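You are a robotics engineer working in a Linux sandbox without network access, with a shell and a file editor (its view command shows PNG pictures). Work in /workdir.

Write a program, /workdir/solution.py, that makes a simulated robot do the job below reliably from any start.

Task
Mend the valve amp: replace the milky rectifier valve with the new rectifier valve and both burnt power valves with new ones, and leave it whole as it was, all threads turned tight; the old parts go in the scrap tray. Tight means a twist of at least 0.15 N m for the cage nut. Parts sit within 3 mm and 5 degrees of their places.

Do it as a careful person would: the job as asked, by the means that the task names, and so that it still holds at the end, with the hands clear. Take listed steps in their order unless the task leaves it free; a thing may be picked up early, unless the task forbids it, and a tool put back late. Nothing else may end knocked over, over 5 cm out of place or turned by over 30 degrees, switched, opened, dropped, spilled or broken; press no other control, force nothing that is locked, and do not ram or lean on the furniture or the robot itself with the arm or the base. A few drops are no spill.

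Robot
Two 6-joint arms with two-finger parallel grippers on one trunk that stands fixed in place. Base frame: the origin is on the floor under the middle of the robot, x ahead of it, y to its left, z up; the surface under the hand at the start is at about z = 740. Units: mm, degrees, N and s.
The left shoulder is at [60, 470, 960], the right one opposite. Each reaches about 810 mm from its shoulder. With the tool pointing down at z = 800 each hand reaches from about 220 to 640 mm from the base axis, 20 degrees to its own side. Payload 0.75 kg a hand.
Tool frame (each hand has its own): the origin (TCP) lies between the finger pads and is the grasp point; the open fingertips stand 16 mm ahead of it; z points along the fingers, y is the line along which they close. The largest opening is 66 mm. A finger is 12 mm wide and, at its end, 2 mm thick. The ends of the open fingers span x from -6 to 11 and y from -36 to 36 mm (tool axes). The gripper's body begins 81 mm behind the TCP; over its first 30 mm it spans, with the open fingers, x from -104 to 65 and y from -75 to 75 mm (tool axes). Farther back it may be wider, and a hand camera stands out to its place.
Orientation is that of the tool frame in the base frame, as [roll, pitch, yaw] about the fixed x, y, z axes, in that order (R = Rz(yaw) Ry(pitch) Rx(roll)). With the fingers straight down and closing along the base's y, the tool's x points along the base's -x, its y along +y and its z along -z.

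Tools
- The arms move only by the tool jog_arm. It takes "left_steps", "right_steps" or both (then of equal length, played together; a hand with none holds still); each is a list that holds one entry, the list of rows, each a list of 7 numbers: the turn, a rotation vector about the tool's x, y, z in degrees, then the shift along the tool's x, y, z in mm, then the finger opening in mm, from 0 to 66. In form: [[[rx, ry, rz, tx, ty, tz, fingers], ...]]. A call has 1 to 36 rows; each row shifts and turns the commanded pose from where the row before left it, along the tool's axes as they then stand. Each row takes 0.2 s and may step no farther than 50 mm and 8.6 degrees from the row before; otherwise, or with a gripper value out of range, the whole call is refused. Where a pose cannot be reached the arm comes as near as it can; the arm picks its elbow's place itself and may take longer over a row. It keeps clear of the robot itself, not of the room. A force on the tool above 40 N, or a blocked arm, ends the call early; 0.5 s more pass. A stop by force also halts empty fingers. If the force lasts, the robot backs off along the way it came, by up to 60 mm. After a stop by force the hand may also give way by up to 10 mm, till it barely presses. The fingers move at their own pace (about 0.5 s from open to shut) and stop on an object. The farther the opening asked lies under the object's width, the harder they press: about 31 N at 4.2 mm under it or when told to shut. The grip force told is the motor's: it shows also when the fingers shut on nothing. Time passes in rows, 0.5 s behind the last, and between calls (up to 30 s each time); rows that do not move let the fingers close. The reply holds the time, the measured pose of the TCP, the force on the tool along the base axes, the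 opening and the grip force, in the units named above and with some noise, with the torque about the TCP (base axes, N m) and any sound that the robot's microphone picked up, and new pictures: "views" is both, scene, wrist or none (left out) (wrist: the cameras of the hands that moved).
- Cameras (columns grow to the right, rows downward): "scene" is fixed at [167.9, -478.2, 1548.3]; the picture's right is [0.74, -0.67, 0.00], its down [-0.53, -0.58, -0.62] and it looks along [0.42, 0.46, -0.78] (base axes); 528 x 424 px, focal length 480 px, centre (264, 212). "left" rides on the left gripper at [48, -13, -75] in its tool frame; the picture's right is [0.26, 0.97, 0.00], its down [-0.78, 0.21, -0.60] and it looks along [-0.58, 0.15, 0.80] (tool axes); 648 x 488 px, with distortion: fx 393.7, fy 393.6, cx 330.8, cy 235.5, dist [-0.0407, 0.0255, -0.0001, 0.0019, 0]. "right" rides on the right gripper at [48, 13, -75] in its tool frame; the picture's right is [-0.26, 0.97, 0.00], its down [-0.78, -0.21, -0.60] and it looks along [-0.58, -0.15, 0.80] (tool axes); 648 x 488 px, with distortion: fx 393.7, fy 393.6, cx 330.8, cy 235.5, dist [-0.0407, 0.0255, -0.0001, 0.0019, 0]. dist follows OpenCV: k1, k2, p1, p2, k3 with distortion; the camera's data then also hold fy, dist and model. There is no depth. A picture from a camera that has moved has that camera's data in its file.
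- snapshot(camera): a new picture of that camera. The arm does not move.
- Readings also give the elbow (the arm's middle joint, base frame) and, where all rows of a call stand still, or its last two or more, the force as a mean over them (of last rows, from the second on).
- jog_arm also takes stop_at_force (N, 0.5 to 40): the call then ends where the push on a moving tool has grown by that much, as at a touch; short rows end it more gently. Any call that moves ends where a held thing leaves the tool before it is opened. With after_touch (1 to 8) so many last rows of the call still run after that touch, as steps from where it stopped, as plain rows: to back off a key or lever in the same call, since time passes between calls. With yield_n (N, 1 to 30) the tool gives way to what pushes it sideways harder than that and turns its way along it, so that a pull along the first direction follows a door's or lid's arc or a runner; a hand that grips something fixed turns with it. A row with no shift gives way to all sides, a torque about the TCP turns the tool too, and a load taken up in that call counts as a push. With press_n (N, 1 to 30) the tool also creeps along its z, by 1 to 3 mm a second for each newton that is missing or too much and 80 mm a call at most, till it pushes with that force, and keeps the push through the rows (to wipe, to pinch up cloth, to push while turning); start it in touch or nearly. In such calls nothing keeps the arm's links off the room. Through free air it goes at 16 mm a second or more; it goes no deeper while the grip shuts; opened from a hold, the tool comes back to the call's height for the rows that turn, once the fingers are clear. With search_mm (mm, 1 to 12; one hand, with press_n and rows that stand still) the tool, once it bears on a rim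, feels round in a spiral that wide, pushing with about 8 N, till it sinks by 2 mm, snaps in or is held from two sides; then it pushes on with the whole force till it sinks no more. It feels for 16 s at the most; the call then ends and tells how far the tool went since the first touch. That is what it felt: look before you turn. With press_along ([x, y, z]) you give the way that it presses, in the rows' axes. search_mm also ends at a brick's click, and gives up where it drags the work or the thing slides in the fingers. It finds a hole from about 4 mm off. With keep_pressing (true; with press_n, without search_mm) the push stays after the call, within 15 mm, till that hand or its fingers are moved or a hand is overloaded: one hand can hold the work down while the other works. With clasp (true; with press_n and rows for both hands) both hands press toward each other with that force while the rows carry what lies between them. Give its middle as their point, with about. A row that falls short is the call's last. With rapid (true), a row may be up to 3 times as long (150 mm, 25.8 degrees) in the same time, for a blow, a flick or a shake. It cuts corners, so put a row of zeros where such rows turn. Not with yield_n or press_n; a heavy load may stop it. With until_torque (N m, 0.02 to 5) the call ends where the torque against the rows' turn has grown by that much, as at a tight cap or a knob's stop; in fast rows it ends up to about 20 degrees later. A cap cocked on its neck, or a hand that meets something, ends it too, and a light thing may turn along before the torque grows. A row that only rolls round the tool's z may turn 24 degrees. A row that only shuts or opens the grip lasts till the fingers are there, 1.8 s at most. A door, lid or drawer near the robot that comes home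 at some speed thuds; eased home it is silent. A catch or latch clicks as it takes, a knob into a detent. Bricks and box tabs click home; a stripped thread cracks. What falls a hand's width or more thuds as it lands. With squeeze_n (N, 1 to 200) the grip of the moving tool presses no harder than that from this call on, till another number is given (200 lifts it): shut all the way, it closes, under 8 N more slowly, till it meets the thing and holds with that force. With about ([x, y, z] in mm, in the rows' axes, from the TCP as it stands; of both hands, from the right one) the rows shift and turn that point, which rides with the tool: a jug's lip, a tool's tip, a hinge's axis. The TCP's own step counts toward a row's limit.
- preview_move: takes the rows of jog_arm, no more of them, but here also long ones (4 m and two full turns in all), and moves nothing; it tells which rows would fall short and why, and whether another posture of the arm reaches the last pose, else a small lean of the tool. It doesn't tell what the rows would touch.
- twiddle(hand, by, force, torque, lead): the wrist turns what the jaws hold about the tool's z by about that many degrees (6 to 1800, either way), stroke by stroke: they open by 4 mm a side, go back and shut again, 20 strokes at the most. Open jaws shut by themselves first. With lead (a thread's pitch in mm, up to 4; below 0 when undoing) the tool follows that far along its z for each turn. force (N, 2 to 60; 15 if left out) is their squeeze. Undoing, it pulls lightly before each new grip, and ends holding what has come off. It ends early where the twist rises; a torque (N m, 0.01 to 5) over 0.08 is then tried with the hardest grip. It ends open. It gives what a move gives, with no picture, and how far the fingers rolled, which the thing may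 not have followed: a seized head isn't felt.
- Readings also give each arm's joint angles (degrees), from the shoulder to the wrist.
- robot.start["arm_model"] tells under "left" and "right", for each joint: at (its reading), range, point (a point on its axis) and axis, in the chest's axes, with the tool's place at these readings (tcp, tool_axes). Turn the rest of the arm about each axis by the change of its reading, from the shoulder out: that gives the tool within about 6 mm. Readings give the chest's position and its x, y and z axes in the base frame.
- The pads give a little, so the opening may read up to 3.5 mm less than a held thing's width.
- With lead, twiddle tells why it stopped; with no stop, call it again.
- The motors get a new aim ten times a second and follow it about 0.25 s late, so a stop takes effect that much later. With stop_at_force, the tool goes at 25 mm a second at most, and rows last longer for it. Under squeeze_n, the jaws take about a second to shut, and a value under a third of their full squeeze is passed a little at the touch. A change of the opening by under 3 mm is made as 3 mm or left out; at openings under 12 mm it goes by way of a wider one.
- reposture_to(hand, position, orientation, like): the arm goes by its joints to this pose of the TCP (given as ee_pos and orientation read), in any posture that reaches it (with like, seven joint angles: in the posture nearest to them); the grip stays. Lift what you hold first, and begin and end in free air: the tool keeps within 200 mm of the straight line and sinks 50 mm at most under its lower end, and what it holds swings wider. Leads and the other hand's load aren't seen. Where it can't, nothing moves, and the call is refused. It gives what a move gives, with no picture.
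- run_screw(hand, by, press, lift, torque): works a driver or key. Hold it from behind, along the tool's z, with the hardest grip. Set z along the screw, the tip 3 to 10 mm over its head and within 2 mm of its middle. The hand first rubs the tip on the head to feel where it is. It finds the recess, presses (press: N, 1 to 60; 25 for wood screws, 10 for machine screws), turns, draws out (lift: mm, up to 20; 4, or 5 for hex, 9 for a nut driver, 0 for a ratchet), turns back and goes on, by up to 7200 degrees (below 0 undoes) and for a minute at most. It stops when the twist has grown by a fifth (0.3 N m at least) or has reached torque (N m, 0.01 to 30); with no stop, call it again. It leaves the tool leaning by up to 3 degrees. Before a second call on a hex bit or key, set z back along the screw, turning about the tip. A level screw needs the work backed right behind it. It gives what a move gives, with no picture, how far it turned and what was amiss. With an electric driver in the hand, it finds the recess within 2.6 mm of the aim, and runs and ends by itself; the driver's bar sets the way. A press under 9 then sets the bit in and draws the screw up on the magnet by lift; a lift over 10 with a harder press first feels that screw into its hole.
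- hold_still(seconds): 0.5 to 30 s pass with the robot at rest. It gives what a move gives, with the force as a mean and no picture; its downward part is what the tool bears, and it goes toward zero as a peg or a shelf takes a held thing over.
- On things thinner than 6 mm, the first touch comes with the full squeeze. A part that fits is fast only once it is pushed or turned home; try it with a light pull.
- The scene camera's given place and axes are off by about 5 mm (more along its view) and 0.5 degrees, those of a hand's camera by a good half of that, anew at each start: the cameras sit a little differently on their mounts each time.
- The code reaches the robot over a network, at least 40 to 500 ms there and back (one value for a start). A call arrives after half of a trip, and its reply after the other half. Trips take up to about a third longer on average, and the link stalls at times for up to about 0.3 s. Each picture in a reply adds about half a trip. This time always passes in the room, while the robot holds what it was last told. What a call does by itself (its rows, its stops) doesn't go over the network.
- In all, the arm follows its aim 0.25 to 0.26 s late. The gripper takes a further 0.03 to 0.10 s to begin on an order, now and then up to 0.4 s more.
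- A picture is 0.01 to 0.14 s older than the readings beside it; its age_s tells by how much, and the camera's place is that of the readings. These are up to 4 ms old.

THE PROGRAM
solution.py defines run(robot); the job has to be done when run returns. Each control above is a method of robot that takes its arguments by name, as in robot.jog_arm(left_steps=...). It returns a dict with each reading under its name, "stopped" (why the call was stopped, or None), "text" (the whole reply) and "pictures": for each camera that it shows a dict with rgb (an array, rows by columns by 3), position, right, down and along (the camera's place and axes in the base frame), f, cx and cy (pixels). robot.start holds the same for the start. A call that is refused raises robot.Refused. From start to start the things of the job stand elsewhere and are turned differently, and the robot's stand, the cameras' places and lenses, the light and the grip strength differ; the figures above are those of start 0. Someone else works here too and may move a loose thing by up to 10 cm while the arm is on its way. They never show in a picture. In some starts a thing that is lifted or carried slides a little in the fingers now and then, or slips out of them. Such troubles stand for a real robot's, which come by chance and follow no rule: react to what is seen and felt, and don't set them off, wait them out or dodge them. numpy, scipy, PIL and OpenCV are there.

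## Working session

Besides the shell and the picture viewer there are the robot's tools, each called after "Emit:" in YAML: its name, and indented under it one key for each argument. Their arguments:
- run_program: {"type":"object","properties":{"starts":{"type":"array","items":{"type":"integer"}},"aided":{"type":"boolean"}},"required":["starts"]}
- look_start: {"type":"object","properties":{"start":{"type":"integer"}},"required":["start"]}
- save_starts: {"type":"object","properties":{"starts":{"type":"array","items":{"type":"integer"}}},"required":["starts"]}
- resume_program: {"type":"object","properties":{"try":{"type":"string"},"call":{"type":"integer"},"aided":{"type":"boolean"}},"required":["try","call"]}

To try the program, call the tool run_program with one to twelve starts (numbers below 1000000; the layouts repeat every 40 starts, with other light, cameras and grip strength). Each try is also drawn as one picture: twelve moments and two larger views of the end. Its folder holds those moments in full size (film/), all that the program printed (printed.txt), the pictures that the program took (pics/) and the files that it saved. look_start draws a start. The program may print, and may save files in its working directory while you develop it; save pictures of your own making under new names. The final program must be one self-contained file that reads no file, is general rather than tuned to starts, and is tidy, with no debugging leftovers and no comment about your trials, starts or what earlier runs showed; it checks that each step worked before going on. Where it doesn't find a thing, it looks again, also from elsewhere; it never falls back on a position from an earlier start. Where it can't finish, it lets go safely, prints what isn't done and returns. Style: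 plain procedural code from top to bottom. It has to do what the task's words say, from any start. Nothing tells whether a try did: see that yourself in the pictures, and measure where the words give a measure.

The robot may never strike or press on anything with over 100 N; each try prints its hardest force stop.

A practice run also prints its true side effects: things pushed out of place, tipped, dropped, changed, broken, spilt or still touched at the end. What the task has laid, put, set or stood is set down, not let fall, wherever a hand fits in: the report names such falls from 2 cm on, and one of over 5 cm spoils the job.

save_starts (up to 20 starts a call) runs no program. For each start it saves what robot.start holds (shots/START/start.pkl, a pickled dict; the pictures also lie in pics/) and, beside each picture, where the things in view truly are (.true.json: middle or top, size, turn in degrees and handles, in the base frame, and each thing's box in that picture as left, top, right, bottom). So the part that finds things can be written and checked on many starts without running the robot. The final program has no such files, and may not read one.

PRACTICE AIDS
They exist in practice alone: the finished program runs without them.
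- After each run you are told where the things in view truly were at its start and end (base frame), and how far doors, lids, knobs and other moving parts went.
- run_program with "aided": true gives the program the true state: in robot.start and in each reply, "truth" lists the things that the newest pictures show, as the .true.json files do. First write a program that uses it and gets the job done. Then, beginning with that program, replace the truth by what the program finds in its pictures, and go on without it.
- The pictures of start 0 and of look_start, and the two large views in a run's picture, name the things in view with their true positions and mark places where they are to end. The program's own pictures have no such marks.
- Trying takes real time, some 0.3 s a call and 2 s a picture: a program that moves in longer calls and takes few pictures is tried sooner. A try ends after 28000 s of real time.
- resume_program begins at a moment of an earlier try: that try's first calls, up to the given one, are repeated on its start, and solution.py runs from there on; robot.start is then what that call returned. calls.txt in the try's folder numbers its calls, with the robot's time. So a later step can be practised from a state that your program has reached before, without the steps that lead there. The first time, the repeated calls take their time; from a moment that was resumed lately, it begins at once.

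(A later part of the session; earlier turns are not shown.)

```bash
cd /workdir && wc -l src/*.py && cat build.sh
```

```text
  104 src/a_geom.py
   99 src/b_shapes.py
  376 src/c_vision.py
  277 src/d_arm.py
  238 src/e_look.py
  396 src/f_job.py
   51 src/g_run.py
 1541 total
#!/bin/sh
cd /workdir; cat src/*.py > dev/main.py
```

```bash
cd /workdir && cat src/a_geom.py src/b_shapes.py
```

```text
import cv2
import numpy as np
from scipy.spatial import ConvexHull
from scipy.spatial.transform import Rotation

# ---------------------------------------------------------------- poses (4 x 4, mm and degrees)

inv = np.linalg.inv
norm = np.linalg.norm


def place(x=0.0, y=0.0, z=0.0):
    pose = np.eye(4)
    pose[:3, 3] = x, y, z
    return pose


def turn(x=0.0, y=0.0, z=0.0):
    """The pose of a rotation vector."""
    pose = np.eye(4)
    pose[:3, :3] = cv2.Rodrigues(np.radians([x, y, z], dtype=float))[0]
    return pose


def rotvec(matrix):
    return Rotation.from_matrix(matrix[:3, :3]).as_rotvec(degrees=True)


def shifted(pose, step):
    """The pose shifted and turned by six numbers in its own axes."""
    return pose @ place(*step[:3]) @ turn(*step[3:])


def carry(pose, points):
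    return np.asarray(points, float) @ pose[:3, :3].T + pose[:3, 3]


def heading(pose):
    """The turn about the vertical, told by the y axis, which stays level in things that lie on their side."""
    return np.degrees(np.arctan2(-pose[0, 1], pose[1, 1]))


def lean(pose):
    return np.degrees(np.arccos(np.clip(pose[2, 2], -1, 1)))


def upright(x, y, z, yaw=0.0):
    return place(x, y, z) @ turn(z=yaw)


def up(pose, height):
    return place(z=height) @ pose


def gap_between(one, two):
    """The second pose in the axes of the first: shift and rotation vector."""
    relative = inv(one) @ two
    return np.concatenate([relative[:3, 3], rotvec(relative)])


def hand_pose(x, y, z, way=0.0, tilt=0.0):
    """Fingers down, then tilted so that they point toward the compass direction `way`."""
    return upright(x, y, z, way) @ turn(y=180 - tilt)


# ---------------------------------------------------------------- shapes: things are sets of convex parts

def part(points, look=None, fallen=None, opaque=True, solid=True, plain=False):
    """A convex part. `look` tells how it differs from its surroundings in (light, red, yellow), and `fallen` tells
    that where it differs for a thing that isn't upright. (0, 0, 0) accepts any contrast; an empty look has no outline.
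    A plain part is a background against which other things stand out."""
    points = np.asarray(points, float)
    hull = ConvexHull(points)
    planes = hull.equations
    one, corner = np.divmod(np.arange(hull.neighbors.size), 3)
    two = hull.neighbors.ravel()
    crease = (one < two) & (norm(planes[one] - planes[two], axis=1) > 1e-6)
    one, two, corner = one[crease], two[crease], corner[crease]
    ends = np.stack([hull.simplices[one, (corner + 1) % 3], hull.simplices[one, (corner + 2) % 3]], 1)
    return dict(points=points, ends=ends, one=planes[one], two=planes[two], planes=np.unique(planes.round(6), axis=0),
                looks=(look, look if fallen is None else fallen), opaque=opaque, solid=solid, plain=plain)


def box(xs, ys, zs, rounding=0.0):
    """The corner points of a box, which may have rounded edges."""
    signs = np.array([(i, j, k) for i in (-1, 1) for j in (-1, 1) for k in (-1, 1)])
    spans = np.array([xs, ys, zs], float)
    middle, half = spans.mean(1), np.ptp(spans, axis=1) / 2
    if not rounding:
        return middle + signs * half
    ways = np.array([(i, j, k) for i in (0, 1) for j in (0, 1) for k in (0, 1)][1:], float)
    ways /= norm(ways, axis=1)[:, None]
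    return (middle + signs[:, None] * (half - rounding + rounding * ways)).reshape(-1, 3)


def turned(profile, x=0.0, y=0.0, sides=32):
    """The points of an upright round body, from its (height, radius) pairs."""
    angles = np.arange(sides) * 2 * np.pi / sides
    return np.array([(x + r * np.cos(a), y + r * np.sin(a), z) for z, r in profile for a in angles])


def dome(top, radius, height):
    return [(top - height + height * np.sin(a), radius * np.cos(a)) for a in np.radians([0, 18, 36, 54, 72, 85])]



# ---------------------------------------------------------------- the things of the job and the hands

TABLE = 740.0
DECK = 54.0                       # the amp's top, over the table
SOCKETS = (57.0, 0.0, -57.0)      # along the amp, from its middle; the first takes the rectifier
SEATED = 56.0                     # a valve's foot in its socket, over the table
STUD = -124.0                     # along the amp; the cage's other tab sits on a pin opposite
SLOTS = (64.0, 0.0, -64.0)        # along the holder; the first holds the rectifier
RECTIFIER = dict(height=90.5, glass=16.1, base=17.4, mica=13.9)
POWER = dict(height=82.0, glass=14.2, base=15.8, mica=12.4)
KINDS = (RECTIFIER, POWER, POWER)

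ANY, DARK, PALE, LIGHTER, DARKER = (0, 0, 0), (-1, -1, -1), (1, -2, 0), (1, 0, 0), (-1, 0, 0)
RED, BRASS, YELLOW, GREY = (0, 3, 0), (0, 0, 4), (0, -2, 3), (-0.5, -2, -3)


def rod(low, high, radius, look=None, x=0.0, y=0.0, **more):
    return part(turned([(low, radius), (high, radius)], x, y), look, **more)


def disc(z, radius, look, x=0.0, y=0.0, **more):
    return rod(z - 0.1, z, radius, look, x, y, opaque=False, **more)


def amp_shape():
    """Origin on the table under the middle socket; x points away from the front panel."""
    parts = [part(box((-44, 135.3), (-150, 150), (8.3, DECK), 2), plain=True),
             part(np.concatenate([box((x, 135.3), (-150, 150), (z, DECK), 2) for x, z in ((-43, 8.3), (-44, 49))]), RED, opaque=False),
             part(box((-43.8, -43.7), (-148.6, 148.6), (9.6, 52.8)), (1, -2, 1), opaque=False),
             part(box((-66, -44), (-126, -110), (18, 34)), opaque=False),
             part(box((86.7, 116.9), (64.3, 137.7), (DECK, 120.1), 1), DARK),
             part(box((87, 117), (-138.2, -72.3), (DECK, 109.1), 1), DARK),
             part(box((74.6, 129.4), (72, 130), (55.2, 111.8), 5.8), DARK),
             part(box((74.6, 129.4), (-130.2, -80.7), (55.2, 100.6), 5.8), DARK),
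             rod(DECK, 68, 3, y=-STUD), rod(DECK, 69.5, 2.8, (0, -2, 0), y=STUD)]
    for y, z, radius in ((32, 105, 15.1), (-8.2, 101, 12.1), (-44.4, 101, 12.1)):
        parts += [rod(DECK, z, radius, None, 104.2, y), disc(z, radius, PALE, 104.2, y)]
    for y in (-40, 10, 60):
        parts.append(part(carry(place(0, y, 26.1) @ turn(y=-90), turned([(44, 10.6), (58, 8.5)])), (-1, 0, -1)))
    for y in SOCKETS:
        parts += [rod(DECK, 68.1, 16, PALE, y=y), disc(68.1, 4, DARKER, y=y)]
    return parts


def cage_shape():
    """Origin in the middle of its underside."""
    parts = [part(box((-28.5, 28.5), (-87.5, 87.5), (0, 99)), fallen=PALE), part(box((-6.7, 6.7), (-30, 30), (100, 120), 3), DARK),
             part(box((-29.1, 29.1), (-88.1, 88.1), (100.1, 100.2)), ANY, opaque=False)]
    for side in (-1, 1):
        parts += [part(box((-12, 12), (80 * side, 135 * side), (2.8, 2.9)), PALE), disc(2.9, 3.3, DARKER, y=side * STUD)]
    return parts


def nut_shape():
    """Origin in the middle of its underside."""
    faces = [disc(z + 0.05, radius - 0.2, ANY) for z, radius in ((0, 8), (6, 12), (18, 12))]
    return [rod(0, 6, 8, BRASS), rod(6, 18, 12, BRASS), disc(0.05, 3.1, DARKER), disc(18.05, 3.1, ANY, fallen=DARKER), *faces]


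def valve_shape(kind, new):
    """Origin at the foot of its spigot."""
    height, glass, base, mica = kind.values()
    cap = dome(height, glass, 11)
    bulb = turned([(28, glass)] + cap)
    parts = [rod(0, 12, 4, solid=False), rod(12, 33, base, ANY if kind is RECTIFIER else DARK, fallen=ANY)]
    if not new:
        return parts + [part(bulb, PALE) if kind is RECTIFIER else part(bulb, DARK, ANY)]
    return parts + [part(bulb, opaque=False), part(turned(cap), ANY), rod(39.5, 40, mica, LIGHTER, fallen=()),
                    rod(height - 18, height - 17.5, mica), rod(40.4, height - 18, 7.3, DARKER, fallen=()),
                    rod(30, height - 8, 9, fallen=GREY, opaque=False)]


def holder_shape():
    return [part(box((-93.8, 93.8), (-27.8, 27.8), (0, 16.2)), ANY, plain=True)]


def tray_shape():
    corners = [turned([(0, 11.7), (28.5, 11.7)], x, y, 16) for x in (-63.4, 63.4) for y in (-63.4, 63.4)]
    walls = [part(carry(turn(z=yaw), box((71, 75), (-75, 75), (0, 28.5))), opaque=False) for yaw in (0, 90, 180, 270)]
    return [part(np.concatenate(corners), YELLOW, opaque=False, solid=False), part(box((-72, 72), (-72, 72), (0, 4)), plain=True), *walls]


def stand_shape():
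    return [part(box((-200, 170), (-600, 600), (TABLE, 835)), opaque=False)]


def hand_shape(gap, look=None):
    """In the tool's axes; only the fingers' ends can have a look."""
    parts = [part(box((-35, 17), (-75, 75), (-105, -81))), part(box((-35, 25), (-25, 25), (-220, -105))),
             part(box((-104, -50), (-22, 22), (-140, -92))), part(box((42, 66), (-26, 26), (-120, -68)), opaque=False)]
    for side in (-1, 1):
        def piece(*levels):
            return [(x, side * (gap / 2 + y), z) for z, xs, ys in levels for x in xs for y in ys]
        waist = (-30.65, (-17.4, 18.6), (4.3, 20.9))
        parts += [part(piece((16.3, (-1.2, 8.8), (0, 1.75)), waist), look),
                  part(piece((-30, *waist[1:]), (-47, (-28, 28), (5.5, 26)), (-81, (-20, 20), (6, 26))))]
    return parts
```

```bash
cd /workdir && cat src/c_vision.py
```

```text
# ---------------------------------------------------------------- fitting shapes to pictures

ON_TABLE = (5, 5, 0, 0, 0, 3)                 # doubts about a pose, along and about its axes
FALLEN = (4, 4, 4, 5, 5, 5)
IN_HAND = (1.5, 0.6, 1.5, 0.7, 2.5, 0.7)
IN_PLACE = (0.5, 0.5, 0.5, 0.2, 0.2, 0.1)


def body(pose, parts=(), parent=None, spread=(0,) * 6, **more):
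    """Something whose pose can be fitted; with a parent, the pose is relative to that body. `spread` is
    the doubt about it along and about its own axes or, if it is held, those of the hand."""
    return dict(pose=pose.copy(), parts=parts, parent=parent, spread=np.array(spread, float), held=False,
                step=np.zeros(6), doubt=np.zeros((6, 6)), match=0.0, seen=0, **more)


def own_pose(thing):
    step = shifted(np.eye(4), thing["step"])
    return step @ thing["pose"] if thing["held"] else thing["pose"] @ step


def world_pose(thing):
    pose = own_pose(thing)
    return pose if thing["parent"] is None else world_pose(thing["parent"]) @ pose


def camera_pose(picture):
    u, _, v = np.linalg.svd(np.column_stack([picture["right"], picture["down"], picture["along"]]))
    pose = place(*picture["position"])
    pose[:3, :3] = u @ v
    return pose


def project(picture, points):
    """Pixels of points given in the camera's axes."""
    depth = np.maximum(points[..., 2], 1.0)
    x, y = np.clip(points[..., 0] / depth, -3, 3), np.clip(points[..., 1] / depth, -3, 3)
    k1, k2, p1, p2, _ = picture.get("dist", np.zeros(5))
    r2 = x * x + y * y
    k = 1 + k1 * r2 + k2 * r2 * r2
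    u = x * k + 2 * p1 * x * y + p2 * (r2 + 2 * x * x)
    v = y * k + p1 * (r2 + 2 * y * y) + 2 * p2 * x * y
    return np.stack([picture["f"] * u + picture["cx"] - 0.5,
                     picture.get("fy", picture["f"]) * v + picture["cy"] - 0.5], -1)


def shades(picture):
    """Per pixel: lightness, redness and yellowness, then the plain colours."""
    if "shades" not in picture:
        colour = cv2.GaussianBlur(picture["rgb"].astype(np.float32), (0, 0), 0.7)
        r, g, b = np.moveaxis(colour, 2, 0)
        total = r + g + b + 40
        picture["shades"] = np.dstack([np.log(total), (r - 2 * g + b) / total, (g - b) / total]), colour
    return picture["shades"]


def hidden(shape, eye, points, margin):
    """Which of the points a convex part, grown by the margin, hides from the eye."""
    planes = shape["planes"]
    start = planes[:, :3] @ eye + planes[:, 3] - margin
    slope = (points - eye) @ planes[:, :3].T
    cross = -start / np.where(np.abs(slope) < 1e-9, 1e-9, slope)
    enter = np.where(slope < -1e-9, cross, 0).max(1)
    leave = np.where(slope < -1e-9, 1, cross).min(1)
    return enter < np.minimum(leave, 1)


def outline(shape, look, parts, eye, spacing):
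    """Points on a part's outline as seen from the eye, `spacing` radians apart, each with the way inward and
    its look. In front of another part of the same look, it has no outline."""
    facing = [planes[:, :3] @ eye + planes[:, 3] > 0 for planes in (shape["one"], shape["two"])]
    a, b = shape["points"][shape["ends"][facing[0] != facing[1]].T]
    pieces = np.ceil(norm(b - a, axis=1) / 0.5).astype(int)
    edge = np.repeat(np.arange(len(a)), pieces)
    share = (np.arange(len(edge)) - np.repeat(np.cumsum(pieces) - pieces, pieces) + 0.5) / pieces[edge]
    points = a[edge] + share[:, None] * (b - a)[edge]
    inward = np.cross(points - eye, (b - a)[edge])
    angle = norm(inward, axis=1) / pieces[edge] / norm(points - eye, axis=1) ** 2
    inward *= (np.sign(inward @ (shape["points"].mean(0) - eye)) / (norm(inward, axis=1) + 1e-9))[:, None]
    pick = np.diff(np.floor(np.cumsum(angle) / spacing + 0.5), prepend=0) > 0
    points, inward = points[pick], inward[pick]
    for other in parts:
        if look == other["looks"][0] != ANY and other is not shape:
            pick = ~hidden(other, eye, 2 * (points - 0.5 * inward) - eye, 0)
            points, inward = points[pick], inward[pick]
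    return points, inward, np.tile(np.float32(look), (len(points), 1))


def shows(shape, eye):
    """Whether a part is well away from the eye and, if it is flat, isn't seen edge-on."""
    offset = eye - shape["points"].mean(0)
    return norm(offset) > 20 and (np.abs(offset[np.ptp(shape["points"], axis=0) < 0.3]) > 0.08 * norm(offset)).all()


def usable(picture, pixels, border=0):
    """Which of these pixels lie in the picture, off its border and off what was masked in it."""
    height, width = picture["rgb"].shape[:2]
    u, v = np.moveaxis(np.rint(pixels).astype(int), -1, 0)
    inside = (u >= border) & (u < width - border) & (v >= border) & (v < height - border)
    return inside & (picture["mask"][v * inside, u * inside] == 0) if "mask" in picture else inside


def mask(picture, camera, things):
    """Masks the known things in a picture, all but their plain parts."""
    picture["mask"] = np.zeros(picture["rgb"].shape[:2], np.uint8)
    for thing in things:
        for shape in thing["parts"]:
            ahead = carry(inv(world_pose(camera)) @ world_pose(thing), shape["points"])
            if shape["opaque"] and not shape["plain"] and ahead[:, 2].min() > 15:
                cv2.fillConvexPoly(picture["mask"], cv2.convexHull(np.int32(project(picture, ahead))), 1)
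    picture["mask"] = cv2.dilate(picture["mask"], np.ones((9, 9)))


def outlines(picture, camera, things, spacing=5.0):
    """For each thing, the points of its outline that the picture should show."""
    poses = [inv(world_pose(camera)) @ world_pose(thing) for thing in things]
    eyes = [inv(pose)[:3, 3] for pose in poses]
    found = []
    for thing, pose, eye in zip(things, poses, eyes):
        looks = [shape["looks"][int(lean(world_pose(thing)) > 45)] for shape in thing["parts"]]
        rims = [outline(shape, look, thing["parts"], eye, spacing / picture["f"])
                for shape, look in zip(thing["parts"], looks) if look and shows(shape, eye)]
        if not rims:
            continue
        points, inward, looks = (np.concatenate(column) for column in zip(*rims))
        ahead = carry(pose, points)
        pixels = project(picture, ahead)
        keep = np.flatnonzero((ahead[:, 2] > 15) & usable(picture, pixels, 5))
        for other, other_pose, other_eye in zip(things, poses, eyes):
            there = carry(inv(other_pose), ahead)
            for shape in other["parts"]:
                if shape["opaque"] and len(keep):
                    keep = keep[~hidden(shape, other_eye, there[keep], -0.3 if other is thing else 0.5)]
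        if len(keep):
            normals = project(picture, carry(pose, points[keep] + 0.1 * inward[keep])) - pixels[keep]
            found.append(dict(picture=picture, camera=camera, thing=thing, points=points[keep], looks=looks[keep],
                              normals=normals / (norm(normals, axis=1)[:, None] + 1e-12)))
    return found


def rim_pixels(rim):
    return project(rim["picture"], carry(inv(world_pose(rim["camera"])) @ world_pose(rim["thing"]), rim["points"]))


def contrast(looks, slopes):
    """How strongly a change of shades, going inward, fits a look: about 1 for a faint edge."""
    signed = np.einsum("...k,...k", looks, slopes)
    return np.where(looks.any(-1), signed, norm(slopes * (1, 2, 2), axis=-1)) / 0.05


def find_edges(rim, reach):
    """Looks across the outline for the edge that fits best; notes where it lies and how clear it is."""
    pixels, normals = rim_pixels(rim), rim["normals"]
    steps = np.arange(-reach - 3, reach + 4)
    line = pixels[:, None] + steps[:, None] * normals[:, None]
    along = normals[:, None, ::-1] * (1, -1)
    slopes = []
    for image in shades(rim["picture"]):
        profile = sum(cv2.remap(image, (line + k * along).astype(np.float32), None, cv2.INTER_LINEAR,
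                                borderMode=cv2.BORDER_REPLICATE) for k in (-1.2, 0, 1.2)) / 3
        slopes.append((profile[:, 2:] - profile[:, :-2]) / 2)
    steps = steps[1:-1]
    strength = contrast(rim["looks"][:, None], slopes[0])
    peak = (strength >= np.roll(strength, 1, 1)) & (strength >= np.roll(strength, -1, 1)) & (np.abs(steps) <= reach)
    merit = np.sqrt(np.clip(strength, 0, 6)) * peak * np.exp(-(steps / reach) ** 2)
    rows, best = np.arange(len(pixels)), merit.argmax(1).clip(2, len(steps) - 3)
    clear = (strength * peak)[rows, best]
    sharp = norm(slopes[1], axis=2)
    best += np.stack([sharp[rows, best + k] for k in (-1, 0, 1)]).argmax(0) - 1
    before, here, after = (sharp[rows, best + k] for k in (-1, 0, 1))
    offset = steps[best] + np.clip((before - after) / np.minimum(2 * (before - 2 * here + after), -1e-6), -0.6, 0.6)
    rim["edges"] = pixels + offset[:, None] * normals
    rim["clear"] = np.clip(clear * 2 - 1, 0, 1)


def misfit(rim):
    return ((rim_pixels(rim) - rim["edges"]) * rim["normals"]).sum(1)


def moving_parts(views):
    """The (body, axis) pairs that a fit may change."""
    bodies = {}
    for _, camera, things in views:
        for thing in (camera, *things):
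            while thing is not None:
                bodies[id(thing)], thing = thing, thing["parent"]
    return [(thing, axis) for thing in bodies.values() for axis in np.flatnonzero(thing["spread"])]


def slopes_of(measure, free):
    """A measure, and its change per unit of doubt in each free axis."""
    value, columns = measure(), []
    for thing, axis in free:
        thing["step"][axis] += 0.01
        columns.append((measure() - value) * thing["spread"][axis] / 0.01)
        thing["step"][axis] -= 0.01
    return value, np.stack(columns, -1)


def refine(views, reaches=(10, 6, 4, 3, 2), spacing=5.0):
    """Moves the bodies of the (picture, camera, things) views till their outlines lie on edges.
    Each thing is told which share of its outline matches; the number of matching points is returned."""
    free = moving_parts(views)
    rims = []
    for reach in reaches:
        rims = [rim for view in views for rim in outlines(*view, spacing)]
        if not rims:
            break
        for rim in rims:
            find_edges(rim, reach)
        clear = np.concatenate([rim["clear"] for rim in rims])
        if free:
            error, slopes = slopes_of(lambda: np.concatenate([misfit(rim) for rim in rims]), free)
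            known = np.array([thing["step"][axis] / thing["spread"][axis] for thing, axis in free])
            change = np.zeros(len(free))
            for scale in reach * np.array([0.6, 0.4, 0.3, 0.25, 0.25]):
                weights = clear / (1 + ((error + slopes @ change) / scale) ** 2) ** 2 / (1 + scale) ** 2
                doubt = inv(slopes.T * weights @ slopes + np.eye(len(free)))
                change = -doubt @ (slopes.T @ (weights * error) + known)
            for (thing, axis), amount, row in zip(free, change, doubt):
                thing["step"][axis] += amount * thing["spread"][axis]
                own = [other is thing for other, _ in free]
                thing["doubt"][axis, thing["spread"] > 0] = row[own] * thing["spread"][axis] * thing["spread"][thing["spread"] > 0]
    total = 0.0
    for thing in {id(thing): thing for view in views for thing in view[2]}.values():
        hits = [rim["clear"] * (np.abs(misfit(rim)) < 1.2) for rim in rims if rim["thing"] is thing]
        hits = np.concatenate(hits) if hits else np.zeros(0)
        thing["seen"], thing["match"] = len(hits), hits.sum() / max(len(hits), 1)
        total += hits.sum()
    return total


def share_matched(things, caution=6):
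    """The share of their outlines that matches; a short outline counts for less."""
    return sum(thing["match"] * thing["seen"] for thing in things) / (sum(thing["seen"] for thing in things) + caution)


def gradients(picture, blur):
    key = "gradients", blur
    if key not in picture:
        image = cv2.GaussianBlur(shades(picture)[0], (0, 0), blur)
        picture[key] = np.stack(np.gradient(image, axis=(1, 0)), 2) * blur
    return picture[key]


def agreement(rim, blur, pixels):
    """For each set of pixels for an outline, how well it lies on fitting edges of the blurred picture."""
    picture, normals, looks = rim["picture"], np.float32(rim["normals"]), rim["looks"]
    inside = usable(picture, pixels)
    u, v = np.moveaxis(np.rint(pixels).astype(int), -1, 0) * inside
    change = gradients(picture, blur)[v, u]
    across = change[..., 0, :] * normals[..., :1] + change[..., 1, :] * normals[..., 1:]
    along = change[..., 0, :] * normals[..., 1:] - change[..., 1, :] * normals[..., :1]
    strength = contrast(looks, across) - 0.5 * np.abs(contrast(looks, along))
    return (inside * np.tanh(np.maximum(strength, 0) / 2)).sum(-1)


def search(views, tries=5):
    """Like refine, but from farther off: scatters guesses over the bodies' doubt and refines the best."""
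    free = moving_parts(views)
    rims = [rim for view in views for rim in outlines(*view, 11.0)]
    if not rims:
        return refine(views)
    motions = [slopes_of(lambda: rim_pixels(rim), free) for rim in rims]
    dice = np.random.default_rng(0)
    start = np.array([thing["step"][axis] / thing["spread"][axis] for thing, axis in free])
    guesses = dice.normal(size=(5000, len(free))) - start
    for blur, kept, jitter in ((6, 150, 0.3), (6, 100, 0.15), (3, 60, 0.08), (3, 40, 0)):
        merit = -0.5 * ((guesses + start) ** 2).sum(1)
        for rim, (pixels, slopes) in zip(rims, motions):
            merit += np.concatenate([agreement(rim, blur, pixels + np.einsum("ijk,gk->gij", slopes, some))
                                     for some in np.array_split(guesses, 10)])
        guesses = guesses[np.argsort(-merit)[:kept]]
        if jitter:
            guesses = np.concatenate([guesses, (guesses + jitter * dice.normal(size=(15, *guesses.shape))).reshape(-1, len(free))])
    slopes = np.concatenate([slopes.reshape(-1, len(free)) for _, slopes in motions])
    chosen = [np.zeros(len(free))]
    for guess in guesses:
        if len(chosen) <= tries and all(np.abs(slopes @ (guess - other)).mean() > 3 for other in chosen):
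            chosen.append(guess)
    results = []
    for guess in chosen:
        for (thing, axis), amount in zip(free, guess + start):
            thing["step"][axis] = amount * thing["spread"][axis]
        merit = refine(views, (10, 5, 3), 8.0)
        steps = np.array([thing["step"][axis] / thing["spread"][axis] for thing, axis in free])
        results.append((merit - 0.5 * steps @ steps, steps))
    for (thing, axis), amount in zip(free, max(results, key=lambda result: result[0])[1]):
        thing["step"][axis] = amount * thing["spread"][axis]
    return refine(views, (4, 3, 2))


def floor_map(things):
    """The height of the table and of all that stands on it, for squares of 2 mm around the robot."""
    floor = np.full((1000, 1000), TABLE, np.float32)
    solids = [carry(world_pose(thing), shape["points"]) for thing in things for shape in thing["parts"] if shape["solid"]]
    for points in sorted(solids, key=lambda points: points[:, 2].max()):
        cv2.fillConvexPoly(floor, cv2.convexHull(np.int32(points[:, :2] / 2 + 500)), points[:, 2].max())
    return floor


def resting(floor, thing, stance, spots):
    """Where a thing in this stance comes to rest when it is lowered onto the floor at these spots."""
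    ends = np.concatenate([shape["points"][shape["ends"]] for shape in thing["parts"] if shape["solid"]])
    points = carry(stance, np.concatenate([ends[:, 0] + share * (ends[:, 1] - ends[:, 0]) for share in (0, 0.33, 0.67)]))
    points = points[np.argsort(points[:, 2])]
    points = points[np.unique(np.rint(points[:, :2] / 8), axis=0, return_index=True)[1]]
    x, y = np.int32((spots[:, None, :2] + points[:, :2]) / 2 + 500).clip(0, 999).T
    return np.column_stack([spots[:, :2], (floor[y, x].T - points[:, 2]).max(1)])


def edge_maps(picture, look, width):
    """For each of 16 directions: how clearly an edge of this look, however faint, crosses a window around each pixel."""
    key = "edges", tuple(look), width
    if key not in picture:
        right, down = np.moveaxis(gradients(picture, 1.0), 2, 0)
        maps = picture[key] = np.zeros((16, *right.shape[:2]), np.int8)
        for way, angle in enumerate(np.arange(16, dtype=np.float32) * np.pi / 8):
            across = contrast(look, right * np.cos(angle) + down * np.sin(angle))
            along = contrast(look, right * np.sin(angle) - down * np.cos(angle))
            clear = np.tanh(np.maximum(across - 1.5 * np.abs(along) - 0.1, 0) / 0.5) * (picture.get("mask", 0) == 0)
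            maps[way] = cv2.blur(cv2.dilate(np.uint8(100 * clear), np.ones((width, width))), (3, 3))
        maps -= np.int8(0.7 * maps.mean(0) + 10)
    return picture[key]


def likeness(picture, camera, things, shifts, width):
    """How well the outline of these things lies on the picture's edges, for each of these shifts."""
    to_camera, merits = inv(world_pose(camera)), np.zeros(len(shifts))
    for rim in outlines(dict(f=picture["f"], cx=1250, cy=1250, rgb=np.empty((2500, 2500, 0))), camera, things, width):
        points = carry(world_pose(rim["thing"]), rim["points"]) + shifts[:, None]
        pixels = project(picture, np.float32(carry(to_camera, points)))
        inside = usable(picture, pixels)
        u, v = np.moveaxis(np.rint(pixels).astype(int), -1, 0) * inside
        ways = np.rint(np.arctan2(*rim["normals"].T[::-1]) * 8 / np.pi).astype(int) % 16
        for look in np.unique(rim["looks"], axis=0):
            own = (rim["looks"] == look).all(1)
            merits += (edge_maps(picture, look, width)[ways[own], v[:, own], u[:, own]] * inside[:, own]).sum(1, float)
    return merits


def doubt_about(thing):
    """The doubt about a loose thing: less if it stands upright on the table."""
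    return ON_TABLE if abs(thing["pose"][2, 3] - TABLE) + lean(thing["pose"]) < 0.1 else FALLEN


def hunt(views, thing, stances, centre, reach, pitch, floor=None, guesses=()):
    """Tries a thing in these stances at all places within reach of a centre, at its height or else on a floor.
    The likeliest poses and the guessed ones are fitted in full, and the best of those is kept."""
    side = np.arange(-reach, reach + 1, pitch)
    offsets = np.stack([*np.meshgrid(side, side), np.zeros((len(side), len(side)))], -1).reshape(-1, 3)
    spots, tiles = centre + offsets, np.rint(offsets / max(reach + 1, 60)) @ (1, 10, 0)
    places = np.array([spots if floor is None else resting(floor, thing, stance, spots) for stance in stances])
    bodies = views[0][2] + [camera for _, camera, _ in views]
    group = [other for other in bodies if thing is other or thing is other["parent"]]
    merits = np.zeros(places.shape[:2])
    for tile in np.unique(tiles):
        for row, stance, near in zip(merits, stances, places[:, tiles == tile]):
            thing["pose"], thing["step"] = place(*near.mean(0)) @ stance, np.zeros(6)
            for picture, camera, _ in views:
                row[tiles == tile] += likeness(picture, camera, group, near - near.mean(0), pitch // 2 * 2 + 3)
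    poses, results = list(guesses), []
    for _ in range(6):
        k, n = np.unravel_index(merits.argmax(), merits.shape)
        alike = [norm(rotvec(inv(stances[k]) @ stance)) < 25 for stance in stances]
        merits[np.ix_(alike, norm(spots - spots[n], axis=1) < 4 * pitch)] = -np.inf
        poses.append(place(*places[k, n]) @ stances[k])
    for pose in poses:
        thing["pose"] = pose
        thing["spread"] = np.array(doubt_about(thing), float)
        for other in bodies:
            other["step"] = np.zeros(6)
        search(views, 3)
        results.append((share_matched(group, 25), [dict(other) for other in bodies]))
    for other, state in zip(bodies, max(results, key=lambda result: result[0])[1]):
        other.update(state)
    refine(views, (3, 2))
```

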